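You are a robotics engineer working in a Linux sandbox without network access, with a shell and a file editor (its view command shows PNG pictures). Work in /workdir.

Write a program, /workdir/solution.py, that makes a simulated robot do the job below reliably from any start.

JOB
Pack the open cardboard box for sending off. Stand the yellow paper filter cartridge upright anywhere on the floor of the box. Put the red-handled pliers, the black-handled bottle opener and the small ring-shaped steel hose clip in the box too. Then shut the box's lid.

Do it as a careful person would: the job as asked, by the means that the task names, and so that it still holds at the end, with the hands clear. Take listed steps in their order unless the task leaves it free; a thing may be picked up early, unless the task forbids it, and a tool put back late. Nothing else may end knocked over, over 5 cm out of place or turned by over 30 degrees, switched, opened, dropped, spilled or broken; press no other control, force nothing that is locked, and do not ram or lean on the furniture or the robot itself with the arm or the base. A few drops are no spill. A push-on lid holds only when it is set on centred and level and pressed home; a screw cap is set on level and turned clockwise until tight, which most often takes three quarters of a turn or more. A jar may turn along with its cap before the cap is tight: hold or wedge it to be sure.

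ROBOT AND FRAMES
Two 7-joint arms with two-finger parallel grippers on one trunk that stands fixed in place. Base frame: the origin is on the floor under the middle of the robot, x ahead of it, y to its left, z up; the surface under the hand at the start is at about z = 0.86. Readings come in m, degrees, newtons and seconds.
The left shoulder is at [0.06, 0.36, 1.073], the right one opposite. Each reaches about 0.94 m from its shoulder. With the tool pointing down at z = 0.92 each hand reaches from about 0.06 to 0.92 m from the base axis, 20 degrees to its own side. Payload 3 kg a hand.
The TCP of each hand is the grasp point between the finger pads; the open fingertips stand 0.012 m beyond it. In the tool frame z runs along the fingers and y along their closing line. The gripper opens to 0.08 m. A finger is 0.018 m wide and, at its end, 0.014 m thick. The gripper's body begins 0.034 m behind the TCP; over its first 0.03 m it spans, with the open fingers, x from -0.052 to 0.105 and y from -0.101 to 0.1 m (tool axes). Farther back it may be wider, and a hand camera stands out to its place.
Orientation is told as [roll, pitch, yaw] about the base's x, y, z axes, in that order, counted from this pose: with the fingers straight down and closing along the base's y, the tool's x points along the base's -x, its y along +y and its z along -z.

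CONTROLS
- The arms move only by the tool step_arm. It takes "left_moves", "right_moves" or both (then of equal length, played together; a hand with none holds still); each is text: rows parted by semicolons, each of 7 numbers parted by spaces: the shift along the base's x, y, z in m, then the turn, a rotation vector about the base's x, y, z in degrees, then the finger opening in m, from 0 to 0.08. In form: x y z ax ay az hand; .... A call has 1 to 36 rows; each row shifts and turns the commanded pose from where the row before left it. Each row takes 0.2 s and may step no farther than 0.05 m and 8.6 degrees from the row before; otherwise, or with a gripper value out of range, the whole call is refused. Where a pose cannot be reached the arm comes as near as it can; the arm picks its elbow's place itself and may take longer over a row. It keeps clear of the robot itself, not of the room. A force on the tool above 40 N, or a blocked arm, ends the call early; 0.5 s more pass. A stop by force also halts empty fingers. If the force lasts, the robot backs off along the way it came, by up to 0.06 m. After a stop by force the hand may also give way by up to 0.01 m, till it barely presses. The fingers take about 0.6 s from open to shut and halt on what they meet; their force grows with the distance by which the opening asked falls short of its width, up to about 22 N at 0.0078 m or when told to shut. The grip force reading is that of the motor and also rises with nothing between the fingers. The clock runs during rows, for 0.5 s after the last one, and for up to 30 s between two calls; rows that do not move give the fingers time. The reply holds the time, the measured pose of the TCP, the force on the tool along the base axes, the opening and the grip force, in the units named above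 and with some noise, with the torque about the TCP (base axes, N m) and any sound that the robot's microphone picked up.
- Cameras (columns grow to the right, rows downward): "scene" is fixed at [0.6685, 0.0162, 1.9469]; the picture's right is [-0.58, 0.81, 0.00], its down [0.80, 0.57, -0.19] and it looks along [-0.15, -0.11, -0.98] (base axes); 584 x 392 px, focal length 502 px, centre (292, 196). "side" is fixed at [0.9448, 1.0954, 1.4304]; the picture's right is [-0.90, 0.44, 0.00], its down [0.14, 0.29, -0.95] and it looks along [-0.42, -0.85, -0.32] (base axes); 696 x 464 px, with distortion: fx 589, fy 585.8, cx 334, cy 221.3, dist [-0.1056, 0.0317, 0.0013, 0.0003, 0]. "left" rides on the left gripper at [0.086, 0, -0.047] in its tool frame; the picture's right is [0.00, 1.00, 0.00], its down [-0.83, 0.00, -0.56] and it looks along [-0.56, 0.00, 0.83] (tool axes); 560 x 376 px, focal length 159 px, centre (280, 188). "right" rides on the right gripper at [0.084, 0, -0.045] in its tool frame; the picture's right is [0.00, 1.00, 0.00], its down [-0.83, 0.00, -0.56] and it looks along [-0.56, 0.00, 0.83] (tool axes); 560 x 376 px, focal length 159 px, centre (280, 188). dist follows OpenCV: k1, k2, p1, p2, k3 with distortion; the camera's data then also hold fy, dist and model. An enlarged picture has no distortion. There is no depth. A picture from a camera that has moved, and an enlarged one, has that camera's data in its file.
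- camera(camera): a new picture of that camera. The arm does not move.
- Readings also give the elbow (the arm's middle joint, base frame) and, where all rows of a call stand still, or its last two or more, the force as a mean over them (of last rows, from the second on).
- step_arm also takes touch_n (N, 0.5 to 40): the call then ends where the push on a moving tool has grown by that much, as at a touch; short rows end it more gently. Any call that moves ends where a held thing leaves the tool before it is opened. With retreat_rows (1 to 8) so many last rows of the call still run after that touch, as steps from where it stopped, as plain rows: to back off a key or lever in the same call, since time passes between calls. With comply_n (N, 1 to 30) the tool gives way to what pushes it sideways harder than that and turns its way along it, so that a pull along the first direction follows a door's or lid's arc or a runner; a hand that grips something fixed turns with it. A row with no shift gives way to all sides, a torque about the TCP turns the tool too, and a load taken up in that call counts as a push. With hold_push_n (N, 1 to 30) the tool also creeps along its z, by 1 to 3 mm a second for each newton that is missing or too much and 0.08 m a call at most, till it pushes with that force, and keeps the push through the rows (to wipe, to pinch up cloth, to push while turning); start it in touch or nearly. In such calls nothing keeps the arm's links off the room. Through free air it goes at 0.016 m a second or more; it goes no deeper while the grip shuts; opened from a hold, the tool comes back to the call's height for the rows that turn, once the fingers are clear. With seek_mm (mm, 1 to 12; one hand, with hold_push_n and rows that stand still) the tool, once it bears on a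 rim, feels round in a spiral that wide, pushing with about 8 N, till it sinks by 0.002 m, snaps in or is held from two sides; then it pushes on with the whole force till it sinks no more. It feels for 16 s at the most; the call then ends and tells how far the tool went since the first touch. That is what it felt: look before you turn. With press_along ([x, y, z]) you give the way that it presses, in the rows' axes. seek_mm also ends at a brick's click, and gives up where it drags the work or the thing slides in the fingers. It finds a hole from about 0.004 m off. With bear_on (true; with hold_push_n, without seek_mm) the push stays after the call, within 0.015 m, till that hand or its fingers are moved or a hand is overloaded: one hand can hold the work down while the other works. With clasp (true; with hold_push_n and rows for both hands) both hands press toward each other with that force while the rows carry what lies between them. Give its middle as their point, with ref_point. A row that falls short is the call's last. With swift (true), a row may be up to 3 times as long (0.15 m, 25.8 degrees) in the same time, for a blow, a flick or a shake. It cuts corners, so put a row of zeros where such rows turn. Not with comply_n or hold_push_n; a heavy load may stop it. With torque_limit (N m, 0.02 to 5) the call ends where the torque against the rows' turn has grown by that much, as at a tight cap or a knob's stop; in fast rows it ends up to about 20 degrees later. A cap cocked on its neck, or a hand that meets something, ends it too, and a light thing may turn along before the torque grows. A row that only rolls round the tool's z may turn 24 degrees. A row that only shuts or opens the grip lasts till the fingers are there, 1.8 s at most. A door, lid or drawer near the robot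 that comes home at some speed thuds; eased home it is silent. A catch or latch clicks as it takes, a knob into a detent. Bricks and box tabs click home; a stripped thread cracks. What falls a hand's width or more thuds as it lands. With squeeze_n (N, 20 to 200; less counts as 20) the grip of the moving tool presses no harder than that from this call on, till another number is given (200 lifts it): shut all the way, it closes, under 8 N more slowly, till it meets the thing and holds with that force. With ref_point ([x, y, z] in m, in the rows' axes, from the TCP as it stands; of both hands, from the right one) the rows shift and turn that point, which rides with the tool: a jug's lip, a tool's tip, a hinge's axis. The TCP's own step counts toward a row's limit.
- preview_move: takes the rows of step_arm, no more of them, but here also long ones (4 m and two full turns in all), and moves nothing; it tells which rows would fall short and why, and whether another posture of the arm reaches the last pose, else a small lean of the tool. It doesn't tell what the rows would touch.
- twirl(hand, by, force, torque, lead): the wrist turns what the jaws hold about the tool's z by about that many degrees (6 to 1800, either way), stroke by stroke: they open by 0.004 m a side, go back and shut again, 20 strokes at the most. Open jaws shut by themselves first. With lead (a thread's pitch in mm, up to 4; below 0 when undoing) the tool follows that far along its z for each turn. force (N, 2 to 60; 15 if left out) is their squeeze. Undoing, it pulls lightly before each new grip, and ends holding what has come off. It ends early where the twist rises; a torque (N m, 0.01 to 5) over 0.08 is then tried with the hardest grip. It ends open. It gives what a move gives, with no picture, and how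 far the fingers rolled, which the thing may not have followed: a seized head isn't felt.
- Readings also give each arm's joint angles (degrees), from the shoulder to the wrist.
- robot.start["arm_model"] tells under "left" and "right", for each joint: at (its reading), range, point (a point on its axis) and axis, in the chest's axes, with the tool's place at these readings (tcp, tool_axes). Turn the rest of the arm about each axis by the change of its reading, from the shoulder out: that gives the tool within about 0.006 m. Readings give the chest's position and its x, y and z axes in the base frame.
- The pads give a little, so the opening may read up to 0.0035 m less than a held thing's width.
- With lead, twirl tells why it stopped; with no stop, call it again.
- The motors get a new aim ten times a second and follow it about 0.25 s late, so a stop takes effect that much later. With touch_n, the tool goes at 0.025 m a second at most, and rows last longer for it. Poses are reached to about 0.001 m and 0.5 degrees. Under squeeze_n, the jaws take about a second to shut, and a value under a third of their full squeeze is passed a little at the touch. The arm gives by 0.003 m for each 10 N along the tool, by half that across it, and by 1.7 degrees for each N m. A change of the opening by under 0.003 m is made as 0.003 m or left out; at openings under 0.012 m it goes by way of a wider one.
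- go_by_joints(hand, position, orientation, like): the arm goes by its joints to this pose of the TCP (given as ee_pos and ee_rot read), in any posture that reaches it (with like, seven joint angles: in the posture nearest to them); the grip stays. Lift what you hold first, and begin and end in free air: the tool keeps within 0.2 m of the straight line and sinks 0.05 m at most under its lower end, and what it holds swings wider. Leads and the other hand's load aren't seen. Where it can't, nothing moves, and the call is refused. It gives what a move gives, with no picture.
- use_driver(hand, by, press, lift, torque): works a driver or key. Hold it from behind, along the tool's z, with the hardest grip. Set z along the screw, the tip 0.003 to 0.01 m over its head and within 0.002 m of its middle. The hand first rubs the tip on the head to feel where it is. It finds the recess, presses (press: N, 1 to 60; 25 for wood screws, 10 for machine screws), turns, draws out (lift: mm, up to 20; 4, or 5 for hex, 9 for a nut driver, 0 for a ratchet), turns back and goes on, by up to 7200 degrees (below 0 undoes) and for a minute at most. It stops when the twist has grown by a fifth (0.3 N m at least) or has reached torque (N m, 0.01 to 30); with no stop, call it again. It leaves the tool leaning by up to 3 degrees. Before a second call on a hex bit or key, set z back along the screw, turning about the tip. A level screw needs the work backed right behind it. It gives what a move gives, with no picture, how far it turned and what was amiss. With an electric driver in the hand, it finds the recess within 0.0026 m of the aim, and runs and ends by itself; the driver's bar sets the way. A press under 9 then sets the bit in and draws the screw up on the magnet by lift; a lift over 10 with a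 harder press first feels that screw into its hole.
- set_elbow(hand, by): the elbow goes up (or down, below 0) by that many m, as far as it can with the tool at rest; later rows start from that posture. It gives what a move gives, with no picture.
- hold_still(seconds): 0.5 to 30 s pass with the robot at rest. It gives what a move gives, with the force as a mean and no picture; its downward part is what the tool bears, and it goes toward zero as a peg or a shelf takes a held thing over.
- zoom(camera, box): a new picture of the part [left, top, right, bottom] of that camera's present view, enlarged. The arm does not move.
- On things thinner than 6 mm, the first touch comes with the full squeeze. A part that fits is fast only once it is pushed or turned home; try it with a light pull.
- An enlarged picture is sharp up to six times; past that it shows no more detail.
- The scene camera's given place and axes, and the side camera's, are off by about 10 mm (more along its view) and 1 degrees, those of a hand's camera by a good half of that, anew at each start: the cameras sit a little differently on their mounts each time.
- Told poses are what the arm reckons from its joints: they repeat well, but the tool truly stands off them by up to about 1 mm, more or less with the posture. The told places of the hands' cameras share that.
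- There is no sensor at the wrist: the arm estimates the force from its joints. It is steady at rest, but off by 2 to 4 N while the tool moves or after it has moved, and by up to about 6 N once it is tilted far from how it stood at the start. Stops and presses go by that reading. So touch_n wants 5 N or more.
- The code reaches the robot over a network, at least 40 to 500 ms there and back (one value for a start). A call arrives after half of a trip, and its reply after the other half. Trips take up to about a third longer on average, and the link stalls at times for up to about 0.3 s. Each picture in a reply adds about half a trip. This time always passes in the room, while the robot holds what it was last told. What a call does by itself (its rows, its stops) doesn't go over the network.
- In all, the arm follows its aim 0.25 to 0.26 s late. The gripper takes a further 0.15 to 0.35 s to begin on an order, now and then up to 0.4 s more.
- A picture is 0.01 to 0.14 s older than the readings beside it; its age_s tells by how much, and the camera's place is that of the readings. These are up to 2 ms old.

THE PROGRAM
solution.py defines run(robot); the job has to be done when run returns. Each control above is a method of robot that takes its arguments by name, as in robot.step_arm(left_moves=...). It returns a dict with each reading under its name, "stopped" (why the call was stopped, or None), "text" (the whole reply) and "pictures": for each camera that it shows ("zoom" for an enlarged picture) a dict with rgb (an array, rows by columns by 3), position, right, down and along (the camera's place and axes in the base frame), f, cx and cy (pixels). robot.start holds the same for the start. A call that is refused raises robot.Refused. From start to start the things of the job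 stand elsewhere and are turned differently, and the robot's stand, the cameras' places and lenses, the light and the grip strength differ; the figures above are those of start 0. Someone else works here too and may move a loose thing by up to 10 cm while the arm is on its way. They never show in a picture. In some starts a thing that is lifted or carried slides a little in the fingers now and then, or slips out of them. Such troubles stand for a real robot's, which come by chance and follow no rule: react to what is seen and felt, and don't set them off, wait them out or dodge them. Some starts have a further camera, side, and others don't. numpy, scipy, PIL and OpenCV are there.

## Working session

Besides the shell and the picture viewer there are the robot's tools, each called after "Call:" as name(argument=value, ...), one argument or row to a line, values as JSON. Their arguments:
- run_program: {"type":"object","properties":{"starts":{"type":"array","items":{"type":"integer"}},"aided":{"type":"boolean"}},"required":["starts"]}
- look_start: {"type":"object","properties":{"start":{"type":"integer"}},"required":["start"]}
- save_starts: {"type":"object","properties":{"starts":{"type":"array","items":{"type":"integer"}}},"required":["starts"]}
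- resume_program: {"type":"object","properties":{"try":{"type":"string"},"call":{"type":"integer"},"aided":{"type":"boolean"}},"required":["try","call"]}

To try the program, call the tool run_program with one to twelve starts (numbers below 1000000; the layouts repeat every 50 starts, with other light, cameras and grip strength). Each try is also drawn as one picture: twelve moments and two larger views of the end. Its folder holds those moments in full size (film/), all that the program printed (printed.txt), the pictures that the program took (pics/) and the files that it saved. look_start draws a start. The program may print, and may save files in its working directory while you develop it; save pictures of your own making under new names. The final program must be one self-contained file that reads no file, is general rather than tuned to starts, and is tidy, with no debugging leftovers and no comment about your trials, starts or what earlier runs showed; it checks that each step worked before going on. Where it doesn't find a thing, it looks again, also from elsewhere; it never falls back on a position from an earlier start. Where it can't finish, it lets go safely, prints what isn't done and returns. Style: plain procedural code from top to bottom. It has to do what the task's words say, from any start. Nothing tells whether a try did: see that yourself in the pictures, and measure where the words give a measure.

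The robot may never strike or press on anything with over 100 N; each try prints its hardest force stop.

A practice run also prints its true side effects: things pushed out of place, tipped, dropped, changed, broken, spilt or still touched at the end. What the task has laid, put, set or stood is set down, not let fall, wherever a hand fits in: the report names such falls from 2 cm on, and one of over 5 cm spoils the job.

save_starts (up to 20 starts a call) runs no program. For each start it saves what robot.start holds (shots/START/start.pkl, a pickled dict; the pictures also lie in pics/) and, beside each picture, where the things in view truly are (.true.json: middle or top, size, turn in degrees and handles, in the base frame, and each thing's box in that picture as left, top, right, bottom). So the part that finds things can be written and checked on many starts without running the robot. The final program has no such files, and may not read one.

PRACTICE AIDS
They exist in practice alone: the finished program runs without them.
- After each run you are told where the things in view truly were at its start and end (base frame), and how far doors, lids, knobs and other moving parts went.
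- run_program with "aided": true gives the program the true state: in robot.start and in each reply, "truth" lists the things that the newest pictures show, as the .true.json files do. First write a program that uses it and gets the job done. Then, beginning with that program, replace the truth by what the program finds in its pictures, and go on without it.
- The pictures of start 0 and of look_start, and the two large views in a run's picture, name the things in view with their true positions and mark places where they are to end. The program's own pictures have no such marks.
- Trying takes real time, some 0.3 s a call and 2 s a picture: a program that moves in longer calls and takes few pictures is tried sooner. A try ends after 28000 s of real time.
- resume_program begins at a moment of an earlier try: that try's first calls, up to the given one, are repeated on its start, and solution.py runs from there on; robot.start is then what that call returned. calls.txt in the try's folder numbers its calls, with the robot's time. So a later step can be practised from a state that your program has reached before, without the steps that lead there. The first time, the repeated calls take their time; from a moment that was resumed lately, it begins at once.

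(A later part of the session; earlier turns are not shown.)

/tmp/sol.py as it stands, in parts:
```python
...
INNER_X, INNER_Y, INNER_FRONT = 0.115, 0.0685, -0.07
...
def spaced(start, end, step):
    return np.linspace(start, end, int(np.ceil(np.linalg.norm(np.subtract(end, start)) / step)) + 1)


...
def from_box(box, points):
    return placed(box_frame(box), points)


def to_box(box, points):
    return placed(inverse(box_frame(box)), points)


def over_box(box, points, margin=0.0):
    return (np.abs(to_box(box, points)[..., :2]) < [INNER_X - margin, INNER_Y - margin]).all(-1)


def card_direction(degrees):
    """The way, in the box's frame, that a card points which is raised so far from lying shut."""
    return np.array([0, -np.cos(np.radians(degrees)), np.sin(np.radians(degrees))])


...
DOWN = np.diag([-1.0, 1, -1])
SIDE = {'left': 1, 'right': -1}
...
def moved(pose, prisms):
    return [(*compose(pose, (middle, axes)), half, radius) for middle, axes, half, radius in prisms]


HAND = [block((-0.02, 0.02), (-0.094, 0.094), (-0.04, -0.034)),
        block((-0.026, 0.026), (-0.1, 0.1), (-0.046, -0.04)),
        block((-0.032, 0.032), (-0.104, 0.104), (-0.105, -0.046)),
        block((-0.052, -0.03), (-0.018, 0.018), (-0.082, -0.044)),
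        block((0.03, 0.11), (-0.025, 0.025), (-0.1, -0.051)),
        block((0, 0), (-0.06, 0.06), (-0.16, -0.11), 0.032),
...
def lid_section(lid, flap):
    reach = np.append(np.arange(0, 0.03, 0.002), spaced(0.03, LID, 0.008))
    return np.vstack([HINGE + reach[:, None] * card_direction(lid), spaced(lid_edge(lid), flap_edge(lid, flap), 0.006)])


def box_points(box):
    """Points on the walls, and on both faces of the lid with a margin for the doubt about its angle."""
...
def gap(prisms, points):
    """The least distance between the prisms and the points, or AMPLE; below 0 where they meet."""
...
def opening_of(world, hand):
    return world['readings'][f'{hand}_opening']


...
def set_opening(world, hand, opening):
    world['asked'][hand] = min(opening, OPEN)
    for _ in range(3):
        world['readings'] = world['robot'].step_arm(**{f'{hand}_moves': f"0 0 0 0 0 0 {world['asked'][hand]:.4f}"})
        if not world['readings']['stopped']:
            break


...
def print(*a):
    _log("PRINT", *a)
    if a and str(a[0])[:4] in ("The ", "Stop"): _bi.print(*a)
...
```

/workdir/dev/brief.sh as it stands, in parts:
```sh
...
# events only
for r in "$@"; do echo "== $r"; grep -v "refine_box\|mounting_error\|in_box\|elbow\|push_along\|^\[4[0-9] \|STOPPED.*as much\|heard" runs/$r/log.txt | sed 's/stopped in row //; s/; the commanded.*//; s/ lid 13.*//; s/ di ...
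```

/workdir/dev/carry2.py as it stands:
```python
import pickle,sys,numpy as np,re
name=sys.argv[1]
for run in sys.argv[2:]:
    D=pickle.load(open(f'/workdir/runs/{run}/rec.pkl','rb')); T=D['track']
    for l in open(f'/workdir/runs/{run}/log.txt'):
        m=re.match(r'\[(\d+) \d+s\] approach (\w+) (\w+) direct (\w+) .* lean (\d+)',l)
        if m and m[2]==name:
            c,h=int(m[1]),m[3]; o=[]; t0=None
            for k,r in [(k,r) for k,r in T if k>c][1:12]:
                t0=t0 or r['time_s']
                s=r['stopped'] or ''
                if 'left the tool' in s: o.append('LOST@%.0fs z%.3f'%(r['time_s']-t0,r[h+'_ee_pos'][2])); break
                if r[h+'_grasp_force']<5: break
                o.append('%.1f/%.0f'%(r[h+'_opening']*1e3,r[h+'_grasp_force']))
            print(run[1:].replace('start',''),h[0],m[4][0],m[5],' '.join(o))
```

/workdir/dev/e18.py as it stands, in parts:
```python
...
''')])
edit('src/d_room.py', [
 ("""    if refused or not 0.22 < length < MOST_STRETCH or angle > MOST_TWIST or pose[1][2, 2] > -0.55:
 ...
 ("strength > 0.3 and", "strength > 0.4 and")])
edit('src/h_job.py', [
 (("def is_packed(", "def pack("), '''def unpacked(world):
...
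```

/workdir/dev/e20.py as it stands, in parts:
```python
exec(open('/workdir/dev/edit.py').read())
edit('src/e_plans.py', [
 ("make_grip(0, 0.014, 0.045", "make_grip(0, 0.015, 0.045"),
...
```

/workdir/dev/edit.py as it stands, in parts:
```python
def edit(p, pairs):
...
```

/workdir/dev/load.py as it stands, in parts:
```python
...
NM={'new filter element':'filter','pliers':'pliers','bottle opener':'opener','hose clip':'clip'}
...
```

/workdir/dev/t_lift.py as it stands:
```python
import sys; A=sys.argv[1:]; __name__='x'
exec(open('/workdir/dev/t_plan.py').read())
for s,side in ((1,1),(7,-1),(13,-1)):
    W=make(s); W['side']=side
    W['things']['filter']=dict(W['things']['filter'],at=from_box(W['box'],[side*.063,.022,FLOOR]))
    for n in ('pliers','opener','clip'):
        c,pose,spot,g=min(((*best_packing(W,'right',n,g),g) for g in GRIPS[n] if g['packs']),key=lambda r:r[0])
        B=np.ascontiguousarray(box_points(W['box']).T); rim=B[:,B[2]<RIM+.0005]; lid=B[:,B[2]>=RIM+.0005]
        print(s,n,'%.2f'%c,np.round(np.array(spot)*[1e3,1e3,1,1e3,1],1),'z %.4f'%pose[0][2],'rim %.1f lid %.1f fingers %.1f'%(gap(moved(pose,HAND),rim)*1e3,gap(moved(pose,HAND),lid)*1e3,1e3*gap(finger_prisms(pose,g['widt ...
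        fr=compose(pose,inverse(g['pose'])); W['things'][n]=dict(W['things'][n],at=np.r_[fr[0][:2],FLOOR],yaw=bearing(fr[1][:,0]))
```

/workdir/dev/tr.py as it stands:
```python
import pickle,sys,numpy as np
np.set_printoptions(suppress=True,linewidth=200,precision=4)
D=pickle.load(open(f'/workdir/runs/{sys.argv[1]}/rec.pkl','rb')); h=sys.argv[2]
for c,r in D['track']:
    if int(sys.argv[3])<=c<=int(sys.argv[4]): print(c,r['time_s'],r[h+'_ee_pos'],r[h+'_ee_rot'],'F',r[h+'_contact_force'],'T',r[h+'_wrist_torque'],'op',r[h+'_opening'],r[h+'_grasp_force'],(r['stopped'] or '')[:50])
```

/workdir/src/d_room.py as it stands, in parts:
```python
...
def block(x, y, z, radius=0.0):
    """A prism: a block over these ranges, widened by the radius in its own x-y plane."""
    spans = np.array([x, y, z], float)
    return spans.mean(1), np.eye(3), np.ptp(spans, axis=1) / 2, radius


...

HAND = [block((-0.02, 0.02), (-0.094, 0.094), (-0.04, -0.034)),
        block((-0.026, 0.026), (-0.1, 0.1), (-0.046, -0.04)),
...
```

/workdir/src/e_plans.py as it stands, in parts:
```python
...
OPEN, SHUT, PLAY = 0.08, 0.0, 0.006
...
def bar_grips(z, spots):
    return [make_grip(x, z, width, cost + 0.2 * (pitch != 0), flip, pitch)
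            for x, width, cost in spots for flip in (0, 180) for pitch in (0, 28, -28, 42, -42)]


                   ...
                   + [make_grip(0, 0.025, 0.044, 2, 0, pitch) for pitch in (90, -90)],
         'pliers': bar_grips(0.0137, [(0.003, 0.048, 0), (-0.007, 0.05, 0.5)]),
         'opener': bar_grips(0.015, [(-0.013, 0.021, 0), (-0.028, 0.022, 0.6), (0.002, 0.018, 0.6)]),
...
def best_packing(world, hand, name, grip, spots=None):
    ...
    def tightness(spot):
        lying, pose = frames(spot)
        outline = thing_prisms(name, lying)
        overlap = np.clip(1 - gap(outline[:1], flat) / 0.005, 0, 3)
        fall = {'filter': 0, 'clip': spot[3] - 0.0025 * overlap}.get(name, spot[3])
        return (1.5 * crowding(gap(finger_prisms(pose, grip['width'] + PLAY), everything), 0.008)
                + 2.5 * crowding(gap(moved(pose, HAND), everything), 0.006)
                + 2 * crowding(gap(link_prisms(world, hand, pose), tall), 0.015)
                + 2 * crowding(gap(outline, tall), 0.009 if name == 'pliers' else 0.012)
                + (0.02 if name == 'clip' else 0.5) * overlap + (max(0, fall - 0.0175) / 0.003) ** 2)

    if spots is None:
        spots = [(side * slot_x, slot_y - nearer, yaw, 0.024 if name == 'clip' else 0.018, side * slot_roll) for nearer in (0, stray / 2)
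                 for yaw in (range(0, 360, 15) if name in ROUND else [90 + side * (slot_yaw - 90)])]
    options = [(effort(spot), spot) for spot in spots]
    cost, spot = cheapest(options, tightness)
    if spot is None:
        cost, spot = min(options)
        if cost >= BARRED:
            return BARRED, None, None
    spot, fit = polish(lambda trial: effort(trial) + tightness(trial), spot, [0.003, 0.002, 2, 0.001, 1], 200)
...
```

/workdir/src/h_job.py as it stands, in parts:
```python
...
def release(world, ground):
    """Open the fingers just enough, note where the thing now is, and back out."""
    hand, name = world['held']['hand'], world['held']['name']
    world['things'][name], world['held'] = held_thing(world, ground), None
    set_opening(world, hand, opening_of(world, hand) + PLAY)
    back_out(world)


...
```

```bash
cd /workdir; python3 dev/carry2.py pliers $(ls runs | grep "^020_"); for r in $(ls runs | grep "^020_"); do echo "== $r"; grep "PRINT\|held\|STOPPED.*N\b" runs/$r/log.txt | grep -v "The box" | sed 's/stopped in row //; s/; the commanded.*//' | cut -c1-110 | awk '/held/{k=$4; if(k==p && $0!~/F 0\./) next; p=k} !/held/{p=""} {print}'; done; grep -n "STOPPED" runs/020_start27/log.txt | cut -c1-160
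```

```text
20_0 l T 0 48.5/21 48.5/22 48.5/22 48.5/22 48.5/22 48.5/22
20_16 l F 0 48.3/34 48.3/34 48.3/34 48.3/34 48.3/34 48.3/34
20_16 r T 0 48.3/34 48.3/34 48.3/34 48.3/33 48.3/34 48.3/34
20_20 l T 0 49.0/36 49.0/36 47.9/32 47.9/32 47.9/32 47.7/32 47.7/32 47.7/31 47.9/32
20_20 l T 0 48.3/36 48.3/36 47.9/35 47.9/36 47.9/35 47.9/36 47.9/36
20_22 r T 0 48.5/39 48.5/39 48.3/38 48.3/38 48.3/39 48.3/39 48.5/38
20_26 l F 0 48.5/30 48.5/31 48.5/30 48.5/30 48.5/30 48.5/30
20_26 r T 0 48.5/30 48.5/29 48.5/30 48.5/30 48.5/30 48.5/30
20_27 r T 0 48.2/43 48.2/42 48.2/42 48.2/43 48.2/43 48.2/42 48.2/42
20_28 l F 0 48.2/37 48.2/36 48.2/37 48.2/38 48.2/37 48.2/37
20_28 r T 0 48.3/37 48.3/37 48.3/37 48.3/37 48.3/37 48.2/37
20_29 l F 0 48.3/23 48.3/23 48.3/23 48.3/23 48.3/23 48.3/22
20_29 r T 0 48.3/23 48.3/23 48.6/23 47.9/22 47.9/22 47.9/22 47.9/22
== 020_start0
[121 189s] STOPPED 5 (right hand): the held thing left the tool
[121 189s]   held opener off [  7   9 -59] yaw -3 tilt 0 op 0.005 F 2.0 z 0.934
[121 189s] PRINT the opener slipped out of the fingers
[141 224s] STOPPED 5 (right hand): the held thing left the tool
[141 224s]   held opener off [  2 -12 -68] yaw 9 tilt 0 op 0.0109 F 0.0 z 0.944
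[141 224s] PRINT the opener slipped out of the fingers
== 020_start16
[199 319s]   held opener off [-5 -1  1] yaw 0 tilt 5 op 0.0184 F 34.4 z 0.995
== 020_start20
[101 180s]   held pliers off [ 1  1 -5] yaw 0 tilt 3 op 0.0479 F 31.8 z 0.983
[103 183s] PRINT the pliers slid in the fingers
[105 191s]   held pliers off [ 2  0 -5] yaw 0 tilt 8 op 0.0479 F 32.1 z 0.954
[191 336s] STOPPED 5 (right hand): the held thing left the tool
[191 336s]   held clip off [-35  -4 -66] yaw -0 tilt 0 op 0.0296 F 0.0 z 0.941
[191 336s] PRINT the clip slipped out of the fingers
== 020_start22
[64 110s] STOPPED 4 (right hand): the held thing left the tool
[64 110s]   held filter off [-10   0 -48] yaw -0 tilt 0 op 0.0333 F 0.0 z 0.955
[64 110s] PRINT the filter slipped out of the fingers
[90 161s]   held filter off [-2  0 -2] yaw -0 tilt 22 op 0.0429 F 36.6 z 1.060
[155 261s] STOPPED 23 (left hand): the held thing left the tool
[155 261s]   held opener off [ 10 -32 -70] yaw 3 tilt 0 op 0.011 F 0.0 z 0.946
[155 261s] PRINT the opener slipped out of the fingers
== 020_start26
== 020_start27
[114 174s] STOPPED 5 (right hand): the force on the tool passed its limit at 40 N (the readings are from after
[167 241s] STOPPED 18 (right hand): the held thing left the tool
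[167 241s]   held opener off [ -23   19 -238] yaw -4 tilt 25 op 0.0 F 31.8 z 1.120
[167 241s] PRINT the opener slipped out of the fingers
[181 256s] STOPPED 5 (right hand): the held thing left the tool
[181 256s]   held opener off [ -5  -7 -70] yaw -2 tilt 18 op 0.0078 F 3.8 z 0.944
[181 256s] PRINT the opener slipped out of the fingers
[199 273s] STOPPED 5 (right hand): the held thing left the tool
[199 273s]   held opener off [ -10   -1 -137] yaw -0 tilt 18 op 0.0035 F 3.8 z 1.016
[199 273s] PRINT the opener slipped out of the fingers
[213 286s] STOPPED 5 (right hand): the held thing left the tool
[213 286s]   held opener off [ -1   4 -64] yaw 1 tilt 0 op 0.0099 F 1.3 z 0.940
[213 286s] PRINT the opener slipped out of the fingers
== 020_start28
== 020_start29
[126 233s]   held pliers off [-3  1  2] yaw 1 tilt 9 op 0.0479 F 22.4 z 0.995
[150 269s] STOPPED 5 (right hand): the held thing left the tool
[150 269s]   held opener off [ 11 -13 -69] yaw 10 tilt 18 op 0.0109 F 0.1 z 0.944
[150 269s] PRINT the opener slipped out of the fingers
19:[86 133s] STOPPED stopped in row 5 (right hand): the force on the tool changed by as much as was asked; the commanded pose now lies on the row's line, as far
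27:[114 174s] STOPPED stopped in row 5 (right hand): the force on the tool passed its limit at 40 N (the readings are from after the stop); the commanded pose i
40:[167 241s] STOPPED stopped in row 18 (right hand): the held thing left the tool; the commanded pose is now the measured one
48:[181 256s] STOPPED stopped in row 5 (right hand): the held thing left the tool; the commanded pose is now the measured one
55:[199 273s] STOPPED stopped in row 5 (right hand): the held thing left the tool; the commanded pose is now the measured one
63:[213 286s] STOPPED stopped in row 5 (right hand): the held thing left the tool; the commanded pose is now the measured one
89:[304 431s] STOPPED stopped in row 13 (right hand): the force on the tool changed by as much as was asked; the commanded pose now lies on the row's line, as f
```

```bash
cd /workdir && cat > dev/t_rel.py <<'EOF'
exec(open('/workdir/dev/load.py').read())
import re
name=sys.argv[1]
for run in sys.argv[2:]:
    D=pickle.load(open(f'/workdir/runs/{run}/rec.pkl','rb')); T=D['track']
    for h in SIDE:
        for (c0,a),(c1,b),(c2,e) in zip(T,T[1:],T[2:]):
            if a[h+'_grasp_force']>8 and b[h+'_grasp_force']<5 and a[h+'_ee_pos'][2]<.93 and not 'left the' in (b['stopped'] or ''):
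                tr=lambda r:{NM.get(t['name'],t['name']+(' floor' if 'top' in t else '')):t for t in r.get('truth') or []}
                A,B=tr(a),tr(b)
                if name in A and np.linalg.norm(np.array(A[name]['centre'])-a[h+'_ee_pos'])<.04:
                    near=[r for r in D['rec'] if r['call']>=c0 and 'cardboard box floor' in r['truth']][0]['truth']
                    f=near['cardboard box floor']; box=dict(x=f['top'][0],y=f['top'][1],yaw=f['yaw'],lid=near['cardboard box lid']['now'],flap=59)
                    if not over_box(box,np.array(a[h+'_ee_pos'])): continue
                    pose=np.array(a[h+'_ee_pos']),Rotation.from_euler('xyz',a[h+'_ee_rot'],degrees=True).as_matrix()@DOWN
                    Bp=np.ascontiguousarray(box_points(box).T); n=len(Bp.T)-len(lid_section(box['lid'],59))*78-(len(lid_section(box['lid'],59))-15)*78
                    walls=Bp[:,:n]; loc=to_box(box,walls.T); 
                    lid=from_box(box,(lid_section(box['lid'],59)[:,None]+.0015*card_direction(box['lid']-90)+spaced(-INNER_X,INNER_X,.003)[:,None]*X).reshape(-1,3)).T
                    g=lambda P:gap(moved(pose,HAND),np.ascontiguousarray(P))*1e3
                    print(run,h[0],'tcp',np.round(to_box(box,pose[0])*1e3-[0,0,862],1),'thing z %.0f->%.0f tilt %s'%(A[name]['centre'][2]*1e3-862,(B.get(name) or near[name])['centre'][2]*1e3-862,A[name]['tilt']),'gap front %.1f back %.1f lid %.1f'%(g(walls[:,loc[:,1]<0]),g(walls[:,loc[:,1]>0]),g(lid)),'F',a[h+'_contact_force'],(a['stopped'] or '')[27:70])
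EOF
python3 dev/t_rel.py pliers $(ls runs | grep "^020_\|^017_"); python3 dev/tr.py 020_start27 right 110 118
```

```text
017_start12 l tcp [  3.5 -12.5  35.4] thing z 27->8 tilt 7 gap front 3.5 back 19.7 lid 6.5 F [-0.5, -0.2, -0.7] 
017_start18 l tcp [  0.6 -10.3  35.1] thing z 28->8 tilt 7 gap front 3.2 back 18.2 lid 4.8 F [-0.7, -0.1, -1.6] 
017_start19 r tcp [  1.4 -13.6  35.8] thing z 26->8 tilt 3 gap front 4.1 back 19.8 lid 8.2 F [0.0, 1.2, -1.4] 
017_start21 l tcp [ -2.1 -11.4  34.7] thing z 27->8 tilt 6 gap front 3.4 back 17.8 lid 4.9 F [-0.1, 0.4, -2.5] 
017_start23 r tcp [  0.1 -13.8  34.8] thing z 24->8 tilt 8 gap front 3.6 back 18.3 lid 7.0 F [-0.5, 0.2, -2.3] 
017_start23 r tcp [-11.   12.1  35.7] thing z 8->8 tilt 1 gap front 4.3 back 6.1 lid 30.0 F [0.0, 0.7, -1.6] 
017_start24 r tcp [  0.6 -12.   34.9] thing z 28->8 tilt 6 gap front 3.9 back 17.9 lid 5.3 F [-0.9, 0.8, -1.0] 
017_start25 l tcp [  0.3 -11.3  35.3] thing z 26->8 tilt 6 gap front 3.6 back 18.8 lid 5.7 F [0.4, 2.3, 0.0] 
020_start0 l tcp [ 3.9 -9.3 34.5] thing z 27->8 tilt 6 gap front 3.5 back 17.2 lid 3.3 F [0.6, -1.7, 0.6] 
020_start16 r tcp [ -2.1 -10.3  34.7] thing z 28->8 tilt 5 gap front 4.2 back 16.9 lid 3.0 F [2.2, 0.9, 4.8] 
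020_start20 l tcp [ -6.8 -14.6  33.9] thing z 30->8 tilt 7 gap front 3.3 back 17.5 lid 6.3 F [1.8, 1.1, 5.4] 
020_start22 r tcp [ -2.  -12.6  33.5] thing z 28->8 tilt 6 gap front 3.3 back 16.0 lid 5.4 F [-2.1, -1.4, 3.4] 
020_start26 r tcp [ -2.6 -12.9  33.3] thing z 28->8 tilt 5 gap front 3.6 back 15.1 lid 3.7 F [1.0, 1.5, -0.5] 
020_start27 r tcp [ -2.4 -11.9  33.3] thing z 27->8 tilt 5 gap front 3.7 back 15.1 lid 2.9 F [0.9, 1.0, -1.4] d): the force on the tool passed its limit 
020_start28 r tcp [ -1.2 -13.6  33.5] thing z 28->8 tilt 6 gap front 3.0 back 16.5 lid 6.1 F [-1.9, -0.3, 3.6] 
020_start29 r tcp [  1.8 -12.3  33.8] thing z 30->8 tilt 9 gap front 3.3 back 16.7 lid 4.8 F [-1.5, -0.4, 3.8] 
110 169.5 [0.5318, -0.3566, 0.9644] [6.5, -0.1, 37.3] F [0.4, 1.0, 0.5] T [-0.04, 0.14, 0.21] op 0.0482 42.7 
112 172.4 [0.5316, -0.3559, 0.907] [6.1, 0.2, 37.4] F [-0.7, 2.8, -0.2] T [-0.24, 0.1, 0.21] op 0.0482 42.4 
114 174.4 [0.5319, -0.3561, 0.8953] [5.3, -0.3, 37.0] F [0.9, 1.0, -1.4] T [-0.07, 0.29, 0.11] op 0.0482 42.1 stopped in row 5 (right hand): the force on the to
115 175.9 [0.5314, -0.3563, 0.8954] [5.4, -0.3, 37.0] F [0.2, 1.1, 0.2] T [0.0, 0.27, 0.08] op 0.0541 0.1 
117 177.6 [0.5321, -0.357, 0.9642] [6.0, -0.2, 37.5] F [-1.2, 1.1, 0.4] T [-0.11, -0.02, 0.09] op 0.0541 0.1 
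```

```bash
cd /workdir && python3 dev/t_rel.py pliers $(ls runs | grep "^01[345]_") | sed 's/_start/_/; s/thing //; s/gap //' | cut -c1-150; python3 dev/t_rel.py opener $(ls runs | grep "^020_") | sed 's/_start/_/; s/thing //; s/gap //' | cut -c1-150; python3 - <<'EOF'
import json,glob
for f in glob.glob('/workdir/shots/0/pics/*scene*.true.json')[:1]:
    d=json.load(open(f)); d=d if isinstance(d,list) else d.get('things',d)
    for t in d:
        if 'cardboard' in t['name']: print({k:v for k,v in t.items() if k in('name','size','centre','top')})
EOF
```

```text
013_0 l tcp [ 3.4 -8.8 34.6] z 26->8 tilt 6 front 3.6 back 16.8 lid 1.7 F [0.2, -0.9, -1.3] 
013_3 r tcp [ -0.6 -11.6  34. ] z 27->8 tilt 6 front 3.2 back 12.0 lid 4.3 F [-1.9, 0.4, 8.4] 
013_4 l tcp [ -0.5 -13.6  33.9] z 27->8 tilt 6 front 3.5 back 16.5 lid 4.9 F [0.1, 0.8, -1.5] 
013_4 l tcp [11.5  5.7 31.9] z 8->8 tilt 1 front 10.2 back 9.4 lid 15.8 F [0.3, -1.5, -0.6] 
013_5 r tcp [ -2.7 -12.2  33.9] z 24->8 tilt 6 front 3.3 back 16.5 lid 3.9 F [-1.0, -0.8, 3.7] 
013_8 l tcp [  4.4 -12.7  34.3] z 26->8 tilt 7 front 3.0 back 17.7 lid 5.3 F [-0.7, -1.5, -5.0] 
013_8 r tcp [-9.7 -4.8 32.4] z 8->8 tilt 1 front 11.3 back 12.7 lid 24.7 F [1.7, -1.7, 2.2] 
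013_9 r tcp [ -0.4 -10.3  35.1] z 27->8 tilt 7 front 3.4 back 17.9 lid 4.7 F [0.4, 0.5, -0.4] 
014_10 l tcp [  1.1 -10.8  34.7] z 26->8 tilt 7 front 2.8 back 18.2 lid 4.7 F [-0.8, -1.0, 1.0] 
014_11 l tcp [  1.1 -11.1  33.9] z 27->8 tilt 6 front 2.7 back 16.8 lid 4.2 F [-0.1, 0.5, -2.0] 
014_11 l tcp [23.1 10.6 35.9] z 8->8 tilt 1 front 4.5 back 15.8 lid 30.0 F [1.0, 0.4, -0.2] 
014_2 r tcp [ -2.  -11.4  34.3] z 25->8 tilt 5 front 3.3 back 17.3 lid 4.8 F [-1.8, -1.9, 0.1] 
014_6 r tcp [ -0.1 -10.9  34.7] z 25->8 tilt 4 front 4.2 back 16.8 lid 2.9 F [-2.3, -0.6, 3.9] 
014_7 r tcp [ -0.9 -11.1  34.5] z 24->8 tilt 172 front 3.6 back 17.2 lid 4.4 F [-0.4, -0.5, -2.6] 
014_9 r tcp [ -0.7 -10.8  34.6] z 27->8 tilt 6 front 3.4 back 17.4 lid 4.6 F [-0.6, -0.4, -0.8] 
014_9 r tcp [ 7.6 -3.9 32.4] z 8->8 tilt 1 front 13.2 back 14.2 lid 23.7 F [-1.7, 0.7, 1.4] 
015_12 l tcp [  2.3 -12.   35. ] z 26->8 tilt 7 front 3.5 back 18.7 lid 5.6 F [-1.0, -1.1, -1.6] 
015_13 r tcp [ -0.8 -11.9  34.5] z 27->8 tilt 6 front 3.6 back 17.3 lid 4.5 F [0.1, -0.9, -0.8] 
015_14 r tcp [  1.3 -12.6  34.1] z 27->8 tilt 6 front 3.2 back 17.2 lid 5.0 F [1.7, 0.2, -1.3] 
015_15 l tcp [  3.9 -13.   34.6] z 26->8 tilt 6 front 3.5 back 18.2 lid 5.8 F [0.5, -0.8, -2.2] 
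015_16 r tcp [ -0.8 -11.   34.4] z 28->8 tilt 175 front 4.5 back 16.1 lid 2.7 F [1.4, -0.7, -0.8] d): the force on the tool passed its limit 
015_17 r tcp [ -2.1 -11.8  34.9] z 27->8 tilt 7 front 3.3 back 18.5 lid 5.2 F [0.4, -2.2, -4.7] 
015_18 l tcp [  3.5 -10.   34.6] z 27->8 tilt 6 front 3.6 back 12.7 lid 4.1 F [0.6, -0.6, -0.8] 
015_7 r tcp [  6.8 -11.8  34.4] z 27->8 tilt 6 front 3.9 back 16.9 lid 4.0 F [1.0, -0.2, -2.3] 
020_0 r tcp [-52.3 -22.2  32. ] z 28->13 tilt 6 front 3.8 back 15.7 lid 8.3 F [-0.5, -0.7, 1.7] 
020_16 r tcp [-50.3 -21.1  32.5] z 30->14 tilt 5 front 5.0 back 15.0 lid 6.4 F [-0.4, -0.2, 2.3] 
020_20 l tcp [ 46.1 -20.9  32.9] z 29->17 tilt 5 front 4.6 back 16.4 lid 7.8 F [0.7, -0.6, 0.1] 
020_22 r tcp [ 48.2 -19.3  32.5] z 29->14 tilt 5 front 3.9 back 15.7 lid 7.3 F [-0.1, 0.4, 1.3] 
020_26 r tcp [ 51.5 -21.5  32. ] z 29->14 tilt 12 front 3.8 back 14.9 lid 7.2 F [0.9, -1.3, 0.3] 
020_26 r tcp [ 27.5 -21.8  37.9] z 15->14 tilt 11 front 19.8 back 10.7 lid 7.2 F [0.7, -0.4, -0.2] 
020_27 r tcp [ 53.9 -20.9  32.2] z 29->14 tilt 5 front 4.3 back 15.0 lid 6.5 F [-1.1, 2.3, 0.3] 
020_27 r tcp [35.3 -6.1 38.2] z 14->14 tilt 20 front 20.2 back 20.2 lid 27.9 F [1.5, 2.4, 1.7] 
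020_28 r tcp [ 47.1 -19.4  32.8] z 30->19 tilt 5 front 4.9 back 15.4 lid 6.4 F [1.2, 1.0, 1.6] 
020_29 r tcp [ 50.4 -20.2  32. ] z 29->19 tilt 12 front 3.8 back 15.0 lid 6.1 F [0.1, -0.7, 0.5] 
{'name': 'cardboard box', 'top': [0.551, -0.223, 0.862], 'size': [0.23, 0.132]}
{'name': 'cardboard box lid', 'centre': [0.621, -0.316, 0.977]}
{'name': 'cardboard box tuck flap', 'centre': [0.646, -0.345, 1.048]}
{'name': 'cardboard box', 'centre': [0.551, -0.223, 0.891], 'size': [0.236, 0.143, 0.062]}
{'name': 'cardboard box front flap', 'centre': [0.507, -0.165, 0.89]}
```

```bash
cd /workdir && cat > dev/e21.py <<'EOF'
exec(open('/workdir/dev/edit.py').read())
edit('src/d_room.py', [("block((-0.02, 0.02), (-0.094, 0.094), (-0.04, -0.034))", "block((-0.02, 0.02), (-0.094, 0.094), (-0.04, -0.032))")])
edit('src/e_plans.py', [
 ("bar_grips(0.0137,", "bar_grips(0.0135,"),
 ("fall = {'filter': 0, 'clip': spot[3] - 0.0025 * overlap}.get(name, spot[3])", "fall = {'filter': 0, 'clip': spot[3] - 0.002 * overlap}.get(name, spot[3])"),
 ("max(0, fall - 0.0175)", "max(0, fall - 0.0205)"),
 ("0.024 if name == 'clip' else 0.018", "0.025 if name == 'clip' else 0.022")])
edit('src/h_job.py', [
 ('''    """Open the fingers just enough, note where the thing now is, and back out."""''',
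  '''    """Note where the thing is, ease the grip so that it slides down the pads, open just enough and back out."""'''),
 ("""    set_opening(world, hand, opening_of(world, hand) + PLAY)
""", """    for opening in opening_of(world, hand) + np.array([0.001, PLAY]):
        set_opening(world, hand, opening)
""")])
EOF
python3 dev/e21.py; python3 dev/t_lift.py; dev/build.sh
```

```text
1 pliers 1.52 [  1.3  -9.8 -31.   22.2   5.9] z 0.8976 rim 3.2 lid 3.2 fingers 4.5
1 opener 1.73 [-40.  -23.7 -19.1  20.7   5.5] z 0.8976 rim 5.7 lid 5.7 fingers 6.5
1 clip 0.31 [-27.3  13.6  86.6  20.8  -0. ] z 0.8978 rim 7.8 lid 11.2 fingers 7.8
7 pliers 1.57 [  1.3  -8.2 212.3  22.3  -6.1] z 0.8978 rim 2.7 lid 2.7 fingers 6.6
7 opener 1.64 [ 34.6 -21.9 197.8  20.8  -6. ] z 0.8978 rim 5.3 lid 5.3 fingers 7.6
7 clip 0.29 [ 27.4  14.1 107.2  20.8   0. ] z 0.8978 rim 7.7 lid 6.1 fingers 7.8
13 pliers 2.22 [  3.8  -9.6 210.4  22.4  -6.1] z 0.8979 rim 3.2 lid 3.2 fingers 4.7
13 opener 1.59 [ 35.7 -22.3 197.   20.9  -5.9] z 0.8978 rim 5.5 lid 5.5 fingers 7.1
13 clip 0.36 [ 20.8  16.4 263.5  21.    2.1] z 0.9008 rim 6.0 lid 26.6 fingers 7.8
1821 solution.py
```

Call:
run_program(
  starts=[76,79,77,70],
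  aided=true,
)

```text
start 76: the program ran to its end; ended at 506 s after 368 calls; force stops 0; side effects: none; picture: runs/021_start76/film.png
truly, at the start (base frame, m): new filter element middle [0.519, -0.098, 0.885], turned 138.0 degrees; cardboard box top [0.657, -0.321, 0.862], turned 146.0 degrees; pliers middle [0.501, 0.306, 0.868], turned -99.0 degrees; bottle opener middle [0.611, 0.399, 0.872], turned -123.0 degrees; hose clip middle [0.58, 0.162, 0.866], turned 162.0 degrees; cardboard box lid middle [0.592, -0.418, 0.977], turned to 130.1 degrees (shut 0.0, open 170.0); cardboard box tuck flap middle [0.572, -0.451, 1.048], turned to 59.0 degrees (shut 0.0, open 100.0); cardboard box middle [0.657, -0.321, 0.891], turned 146.0 degrees; cardboard box front flap middle [0.698, -0.26, 0.89], turned to 0.0 degrees (shut 0.0, open 88.0)
truly, at the end (base frame, m): new filter element middle [0.696, -0.377, 0.887], turned 143.0 degrees; cardboard box top [0.657, -0.321, 0.862], turned 146.0 degrees; pliers middle [0.66, -0.321, 0.87], turned -1.0 degrees; bottle opener middle [0.643, -0.275, 0.876], turned -12.0 degrees; hose clip middle [0.624, -0.321, 0.876], turned 106.0 degrees; cardboard box lid middle [0.656, -0.323, 0.924], turned to -0.0 degrees (shut 0.0, open 170.0)
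truly, parts that move: cardboard box lid turns from 0 (shut) to 170 (open) degrees: 130.1 at the start, -0 to 130.2 on the way, -0 at the end; cardboard box tuck flap turns from 0 (shut) to 100 (open) degrees: 59 at the start, 59 to 100 on the way, 100 at the end; cardboard box front flap turns from 0 (shut) to 88 (open) degrees: 0 at the start, 0 to 0 on the way, -0 at the end; breaker bar head turns from 0 (shut) to 90 (open) degrees: -0 at the start, -0 to -0 on the way, -0 at the end; ratchet drive square turns from 0 (shut) to 360 (open) degrees: -0 at the start, -0 to -0 on the way, -0 at the end; bit ratchet drive socket turns from 0 (shut) to 360 (open) degrees: 0 at the start, 0 to 0 on the way, 0 at the end
The box is packed and shut.

start 79: the program ran to its end; ended at 426 s after 270 calls; force stops 0; side effects: none; picture: runs/021_start79/film.png
truly, at the start (base frame, m): new filter element middle [0.509, -0.008, 0.885], turned 55.0 degrees; cardboard box top [0.692, -0.275, 0.862], turned -17.0 degrees; pliers middle [0.549, 0.367, 0.868], turned 174.0 degrees; bottle opener middle [0.534, 0.212, 0.872], turned 177.0 degrees; hose clip middle [0.629, 0.063, 0.866], turned -50.0 degrees; cardboard box lid middle [0.727, -0.164, 0.977], turned to 130.1 degrees (shut 0.0, open 170.0); cardboard box tuck flap middle [0.736, -0.127, 1.048], turned to 59.0 degrees (shut 0.0, open 100.0); cardboard box front flap middle [0.67, -0.345, 0.89], turned to 0.0 degrees (shut 0.0, open 88.0); cardboard box middle [0.692, -0.275, 0.891], turned -17.0 degrees
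truly, at the end (base frame, m): new filter element middle [0.758, -0.274, 0.887], turned 44.0 degrees; cardboard box top [0.692, -0.275, 0.862], turned -17.0 degrees; pliers middle [0.684, -0.288, 0.87], turned -48.0 degrees; bottle opener middle [0.643, -0.293, 0.876], turned -34.0 degrees; hose clip middle [0.667, -0.257, 0.882], turned -64.0 degrees; cardboard box lid middle [0.693, -0.273, 0.924], turned to -0.0 degrees (shut 0.0, open 170.0)
truly, parts that move: cardboard box lid turns from 0 (shut) to 170 (open) degrees: 130.1 at the start, -0 to 130.2 on the way, -0 at the end; cardboard box tuck flap turns from 0 (shut) to 100 (open) degrees: 59 at the start, 59 to 100 on the way, 100 at the end; cardboard box front flap turns from 0 (shut) to 88 (open) degrees: 0 at the start, 0 to 0 on the way, -0 at the end; breaker bar head turns from 0 (shut) to 90 (open) degrees: -0 at the start, -0 to -0 on the way, -0 at the end; ratchet drive square turns from 0 (shut) to 360 (open) degrees: -0 at the start, -0 to -0 on the way, -0 at the end; bit ratchet drive socket turns from 0 (shut) to 360 (open) degrees: 0 at the start, 0 to 0 on the way, 0 at the end
The box is packed and shut.

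start 77: the program ran to its end; ended at 415 s after 271 calls; force stops 0; side effects: pliers was let fall 2 cm into its place; picture: runs/021_start77/film.png
truly, at the start (base frame, m): new filter element middle [0.433, -0.064, 0.885], turned 82.0 degrees; cardboard box top [0.533, -0.344, 0.862], turned 6.0 degrees; pliers middle [0.592, 0.135, 0.868], turned 178.0 degrees; bottle opener middle [0.579, 0.277, 0.872], turned -100.0 degrees; hose clip middle [0.476, 0.025, 0.866], turned 141.0 degrees; cardboard box lid middle [0.522, -0.228, 0.977], turned to 130.1 degrees (shut 0.0, open 170.0); cardboard box tuck flap middle [0.516, -0.19, 1.048], turned to 59.0 degrees (shut 0.0, open 100.0); cardboard box front flap middle [0.54, -0.417, 0.89], turned to 0.0 degrees (shut 0.0, open 88.0); cardboard box middle [0.533, -0.344, 0.891], turned 6.0 degrees
truly, at the end (base frame, m): new filter element middle [0.473, -0.332, 0.887], turned -134.0 degrees; cardboard box top [0.533, -0.344, 0.862], turned 6.0 degrees; pliers middle [0.532, -0.349, 0.87], turned -142.0 degrees; bottle opener middle [0.58, -0.37, 0.876], turned -152.0 degrees; hose clip middle [0.56, -0.338, 0.882], turned 160.0 degrees; cardboard box lid middle [0.533, -0.342, 0.924], turned to -0.0 degrees (shut 0.0, open 170.0); cardboard box tuck flap middle [0.538, -0.408, 0.905], turned to 100.0 degrees (shut 0.0, open 100.0); cardboard box front flap middle [0.54, -0.417, 0.89], turned to -0.0 degrees (shut 0.0, open 88.0)
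truly, parts that move: cardboard box lid turns from 0 (shut) to 170 (open) degrees: 130.1 at the start, -0 to 130.2 on the way, -0 at the end; cardboard box tuck flap turns from 0 (shut) to 100 (open) degrees: 59 at the start, 59 to 100 on the way, 100 at the end; cardboard box front flap turns from 0 (shut) to 88 (open) degrees: 0 at the start, 0 to 0 on the way, -0 at the end; ratchet drive square turns from 0 (shut) to 360 (open) degrees: -0 at the start, -0 to -0 on the way, -0 at the end; breaker bar head turns from 0 (shut) to 90 (open) degrees: -0 at the start, -0 to -0 on the way, -0 at the end; ratchet reversing dial turns from -25 (shut) to 25 (open) degrees: 25 at the start, 25 to 25 on the way, 25 at the end; bit ratchet drive socket turns from 0 (shut) to 360 (open) degrees: 0 at the start, 0 to 0 on the way, 0 at the end
The box is packed and shut.

start 70: the program ran to its end; ended at 503 s after 258 calls; force stops 0; side effects: pliers was let fall 2 cm into its place; picture: runs/021_start70/film.png
truly, at the start (base frame, m): new filter element middle [0.445, 0.124, 0.885], turned -150.0 degrees; cardboard box top [0.583, -0.252, 0.862], turned -139.0 degrees; pliers middle [0.502, 0.398, 0.868], turned -119.0 degrees; bottle opener middle [0.558, 0.216, 0.872], turned -111.0 degrees; hose clip middle [0.517, -0.018, 0.866], turned 160.0 degrees; cardboard box lid middle [0.66, -0.339, 0.977], turned to 130.1 degrees (shut 0.0, open 170.0); cardboard box tuck flap middle [0.687, -0.367, 1.048], turned to 59.0 degrees (shut 0.0, open 100.0); 13 mm socket middle [0.77, 0.221, 0.873], turned -82.0 degrees; long extension bar middle [0.735, 0.154, 0.866], turned -174.0 degrees; 12 mm socket middle [0.771, 0.203, 0.873], turned -65.0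 degrees; medium extension bar middle [0.745, 0.175, 0.866], turned 163.0 degrees; ratchet middle [0.754, 0.17, 0.871], turned -89.0 degrees; 11 mm socket middle [0.771, 0.186, 0.873], turned -55.0 degrees; breaker bar middle [0.725, 0.146, 0.867], turned 89.0 degrees; socket tin lid middle [0.813, 0.15, 0.896], turned to 129.0 degrees (shut 0.0, open 129.0); 10 mm socket middle [0.773, 0.171, 0.873], turned -102.0 degrees
truly, at the end (base frame, m): new filter element middle [0.643, -0.228, 0.887], turned 66.0 degrees; cardboard box top [0.583, -0.252, 0.862], turned -139.0 degrees; pliers middle [0.583, -0.252, 0.87], turned 72.0 degrees; bottle opener middle [0.535, -0.255, 0.876], turned 63.0 degrees; hose clip middle [0.574, -0.283, 0.882], turned 44.0 degrees; cardboard box lid middle [0.585, -0.253, 0.924], turned to -0.0 degrees (shut 0.0, open 170.0)
truly, parts that move: cardboard box lid turns from 0 (shut) to 170 (open) degrees: 130.1 at the start, -0 to 130.2 on the way, -0 at the end; cardboard box tuck flap turns from 0 (shut) to 100 (open) degrees: 59 at the start, 59 to 100 on the way, 100 at the end; socket tin lid turns from 0 (shut) to 129 (open) degrees: 129 at the start, 129 to 129 on the way, 129 at the end; cardboard box front flap turns from 0 (shut) to 88 (open) degrees: 0 at the start, 0 to 0 on the way, 0 at the end; ratchet drive square turns from 0 (shut) to 360 (open) degrees: -0 at the start, -0 to -0 on the way, -0 at the end; breaker bar head turns from 0 (shut) to 90 (open) degrees: -0 at the start, -0 to -0 on the way, -0 at the end; bit ratchet drive socket turns from 0 (shut) to 360 (open) degrees: 0 at the start, 0 to 0 on the way, 0 at the end
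The box is packed and shut.
```

```bash
cd /workdir && ls && ls dev src && cat dev/build.sh && wc -l src/*.py
```

```text
dev
pics
runs
shots
solution.py
src
start0
dev:
brief.sh
build.sh
cal.pkl
carries.py
carry2.py
common.py
e1.py
e10.py
e11.py
e12.py
e13.py
e14.py
e15.py
e16.py
e17.py
e18.py
e19.py
e2.py
e20.py
e21.py
e3.py
e4.py
e5.py
e6.py
e7.py
e8.py
e9.py
edit.py
grips.py
l1.py
lib0.py
load.py
m.png
m0.png
m1.png
m2.png
m3.png
mkworld.py
mont.py
moves.py
pic.py
slides.py
src_012
src_015
src_017
t2.py
t3.py
t4.py
t5.py
t_bias.py
t_box.py
t_bump.py
t_c2.py
t_c3.py
t_cal.py
t_chg.py
t_clip.py
t_close.py
t_deep.py
t_det.py
t_elbow.py
t_flap.py
t_fp.py
t_fresh.py
t_gap.py
t_in.py
t_in2.py
t_layout.py
t_layout2.py
t_lid.py
t_lift.py
t_pl.py
t_plan.py
t_rel.py
t_rim.py
t_screw.py
t_under.py
t_wb.py
tr.py
v1.py
v2.py
v3.py
v4.py
v5.py
v6.py
v7.py
v8.py
world.pkl
z_log.py
z_resume.py

src:
a_head.py
b_pictures.py
c_finding.py
d_room.py
e_plans.py
f_moves.py
g_survey.py
h_job.py
#!/bin/bash
# dev/build.sh [final]
cd /workdir; cat src/[a-z]_*.py > /tmp/sol.py; [ "$1" = final ] || cat dev/z_log.py >> /tmp/sol.py
python3 -m py_compile /tmp/sol.py && cp /tmp/sol.py solution.py && wc -l solution.py
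  111 src/a_head.py
  135 src/b_pictures.py
  399 src/c_finding.py
  176 src/d_room.py
  214 src/e_plans.py
  195 src/f_moves.py
  233 src/g_survey.py
  254 src/h_job.py
 1717 total
```

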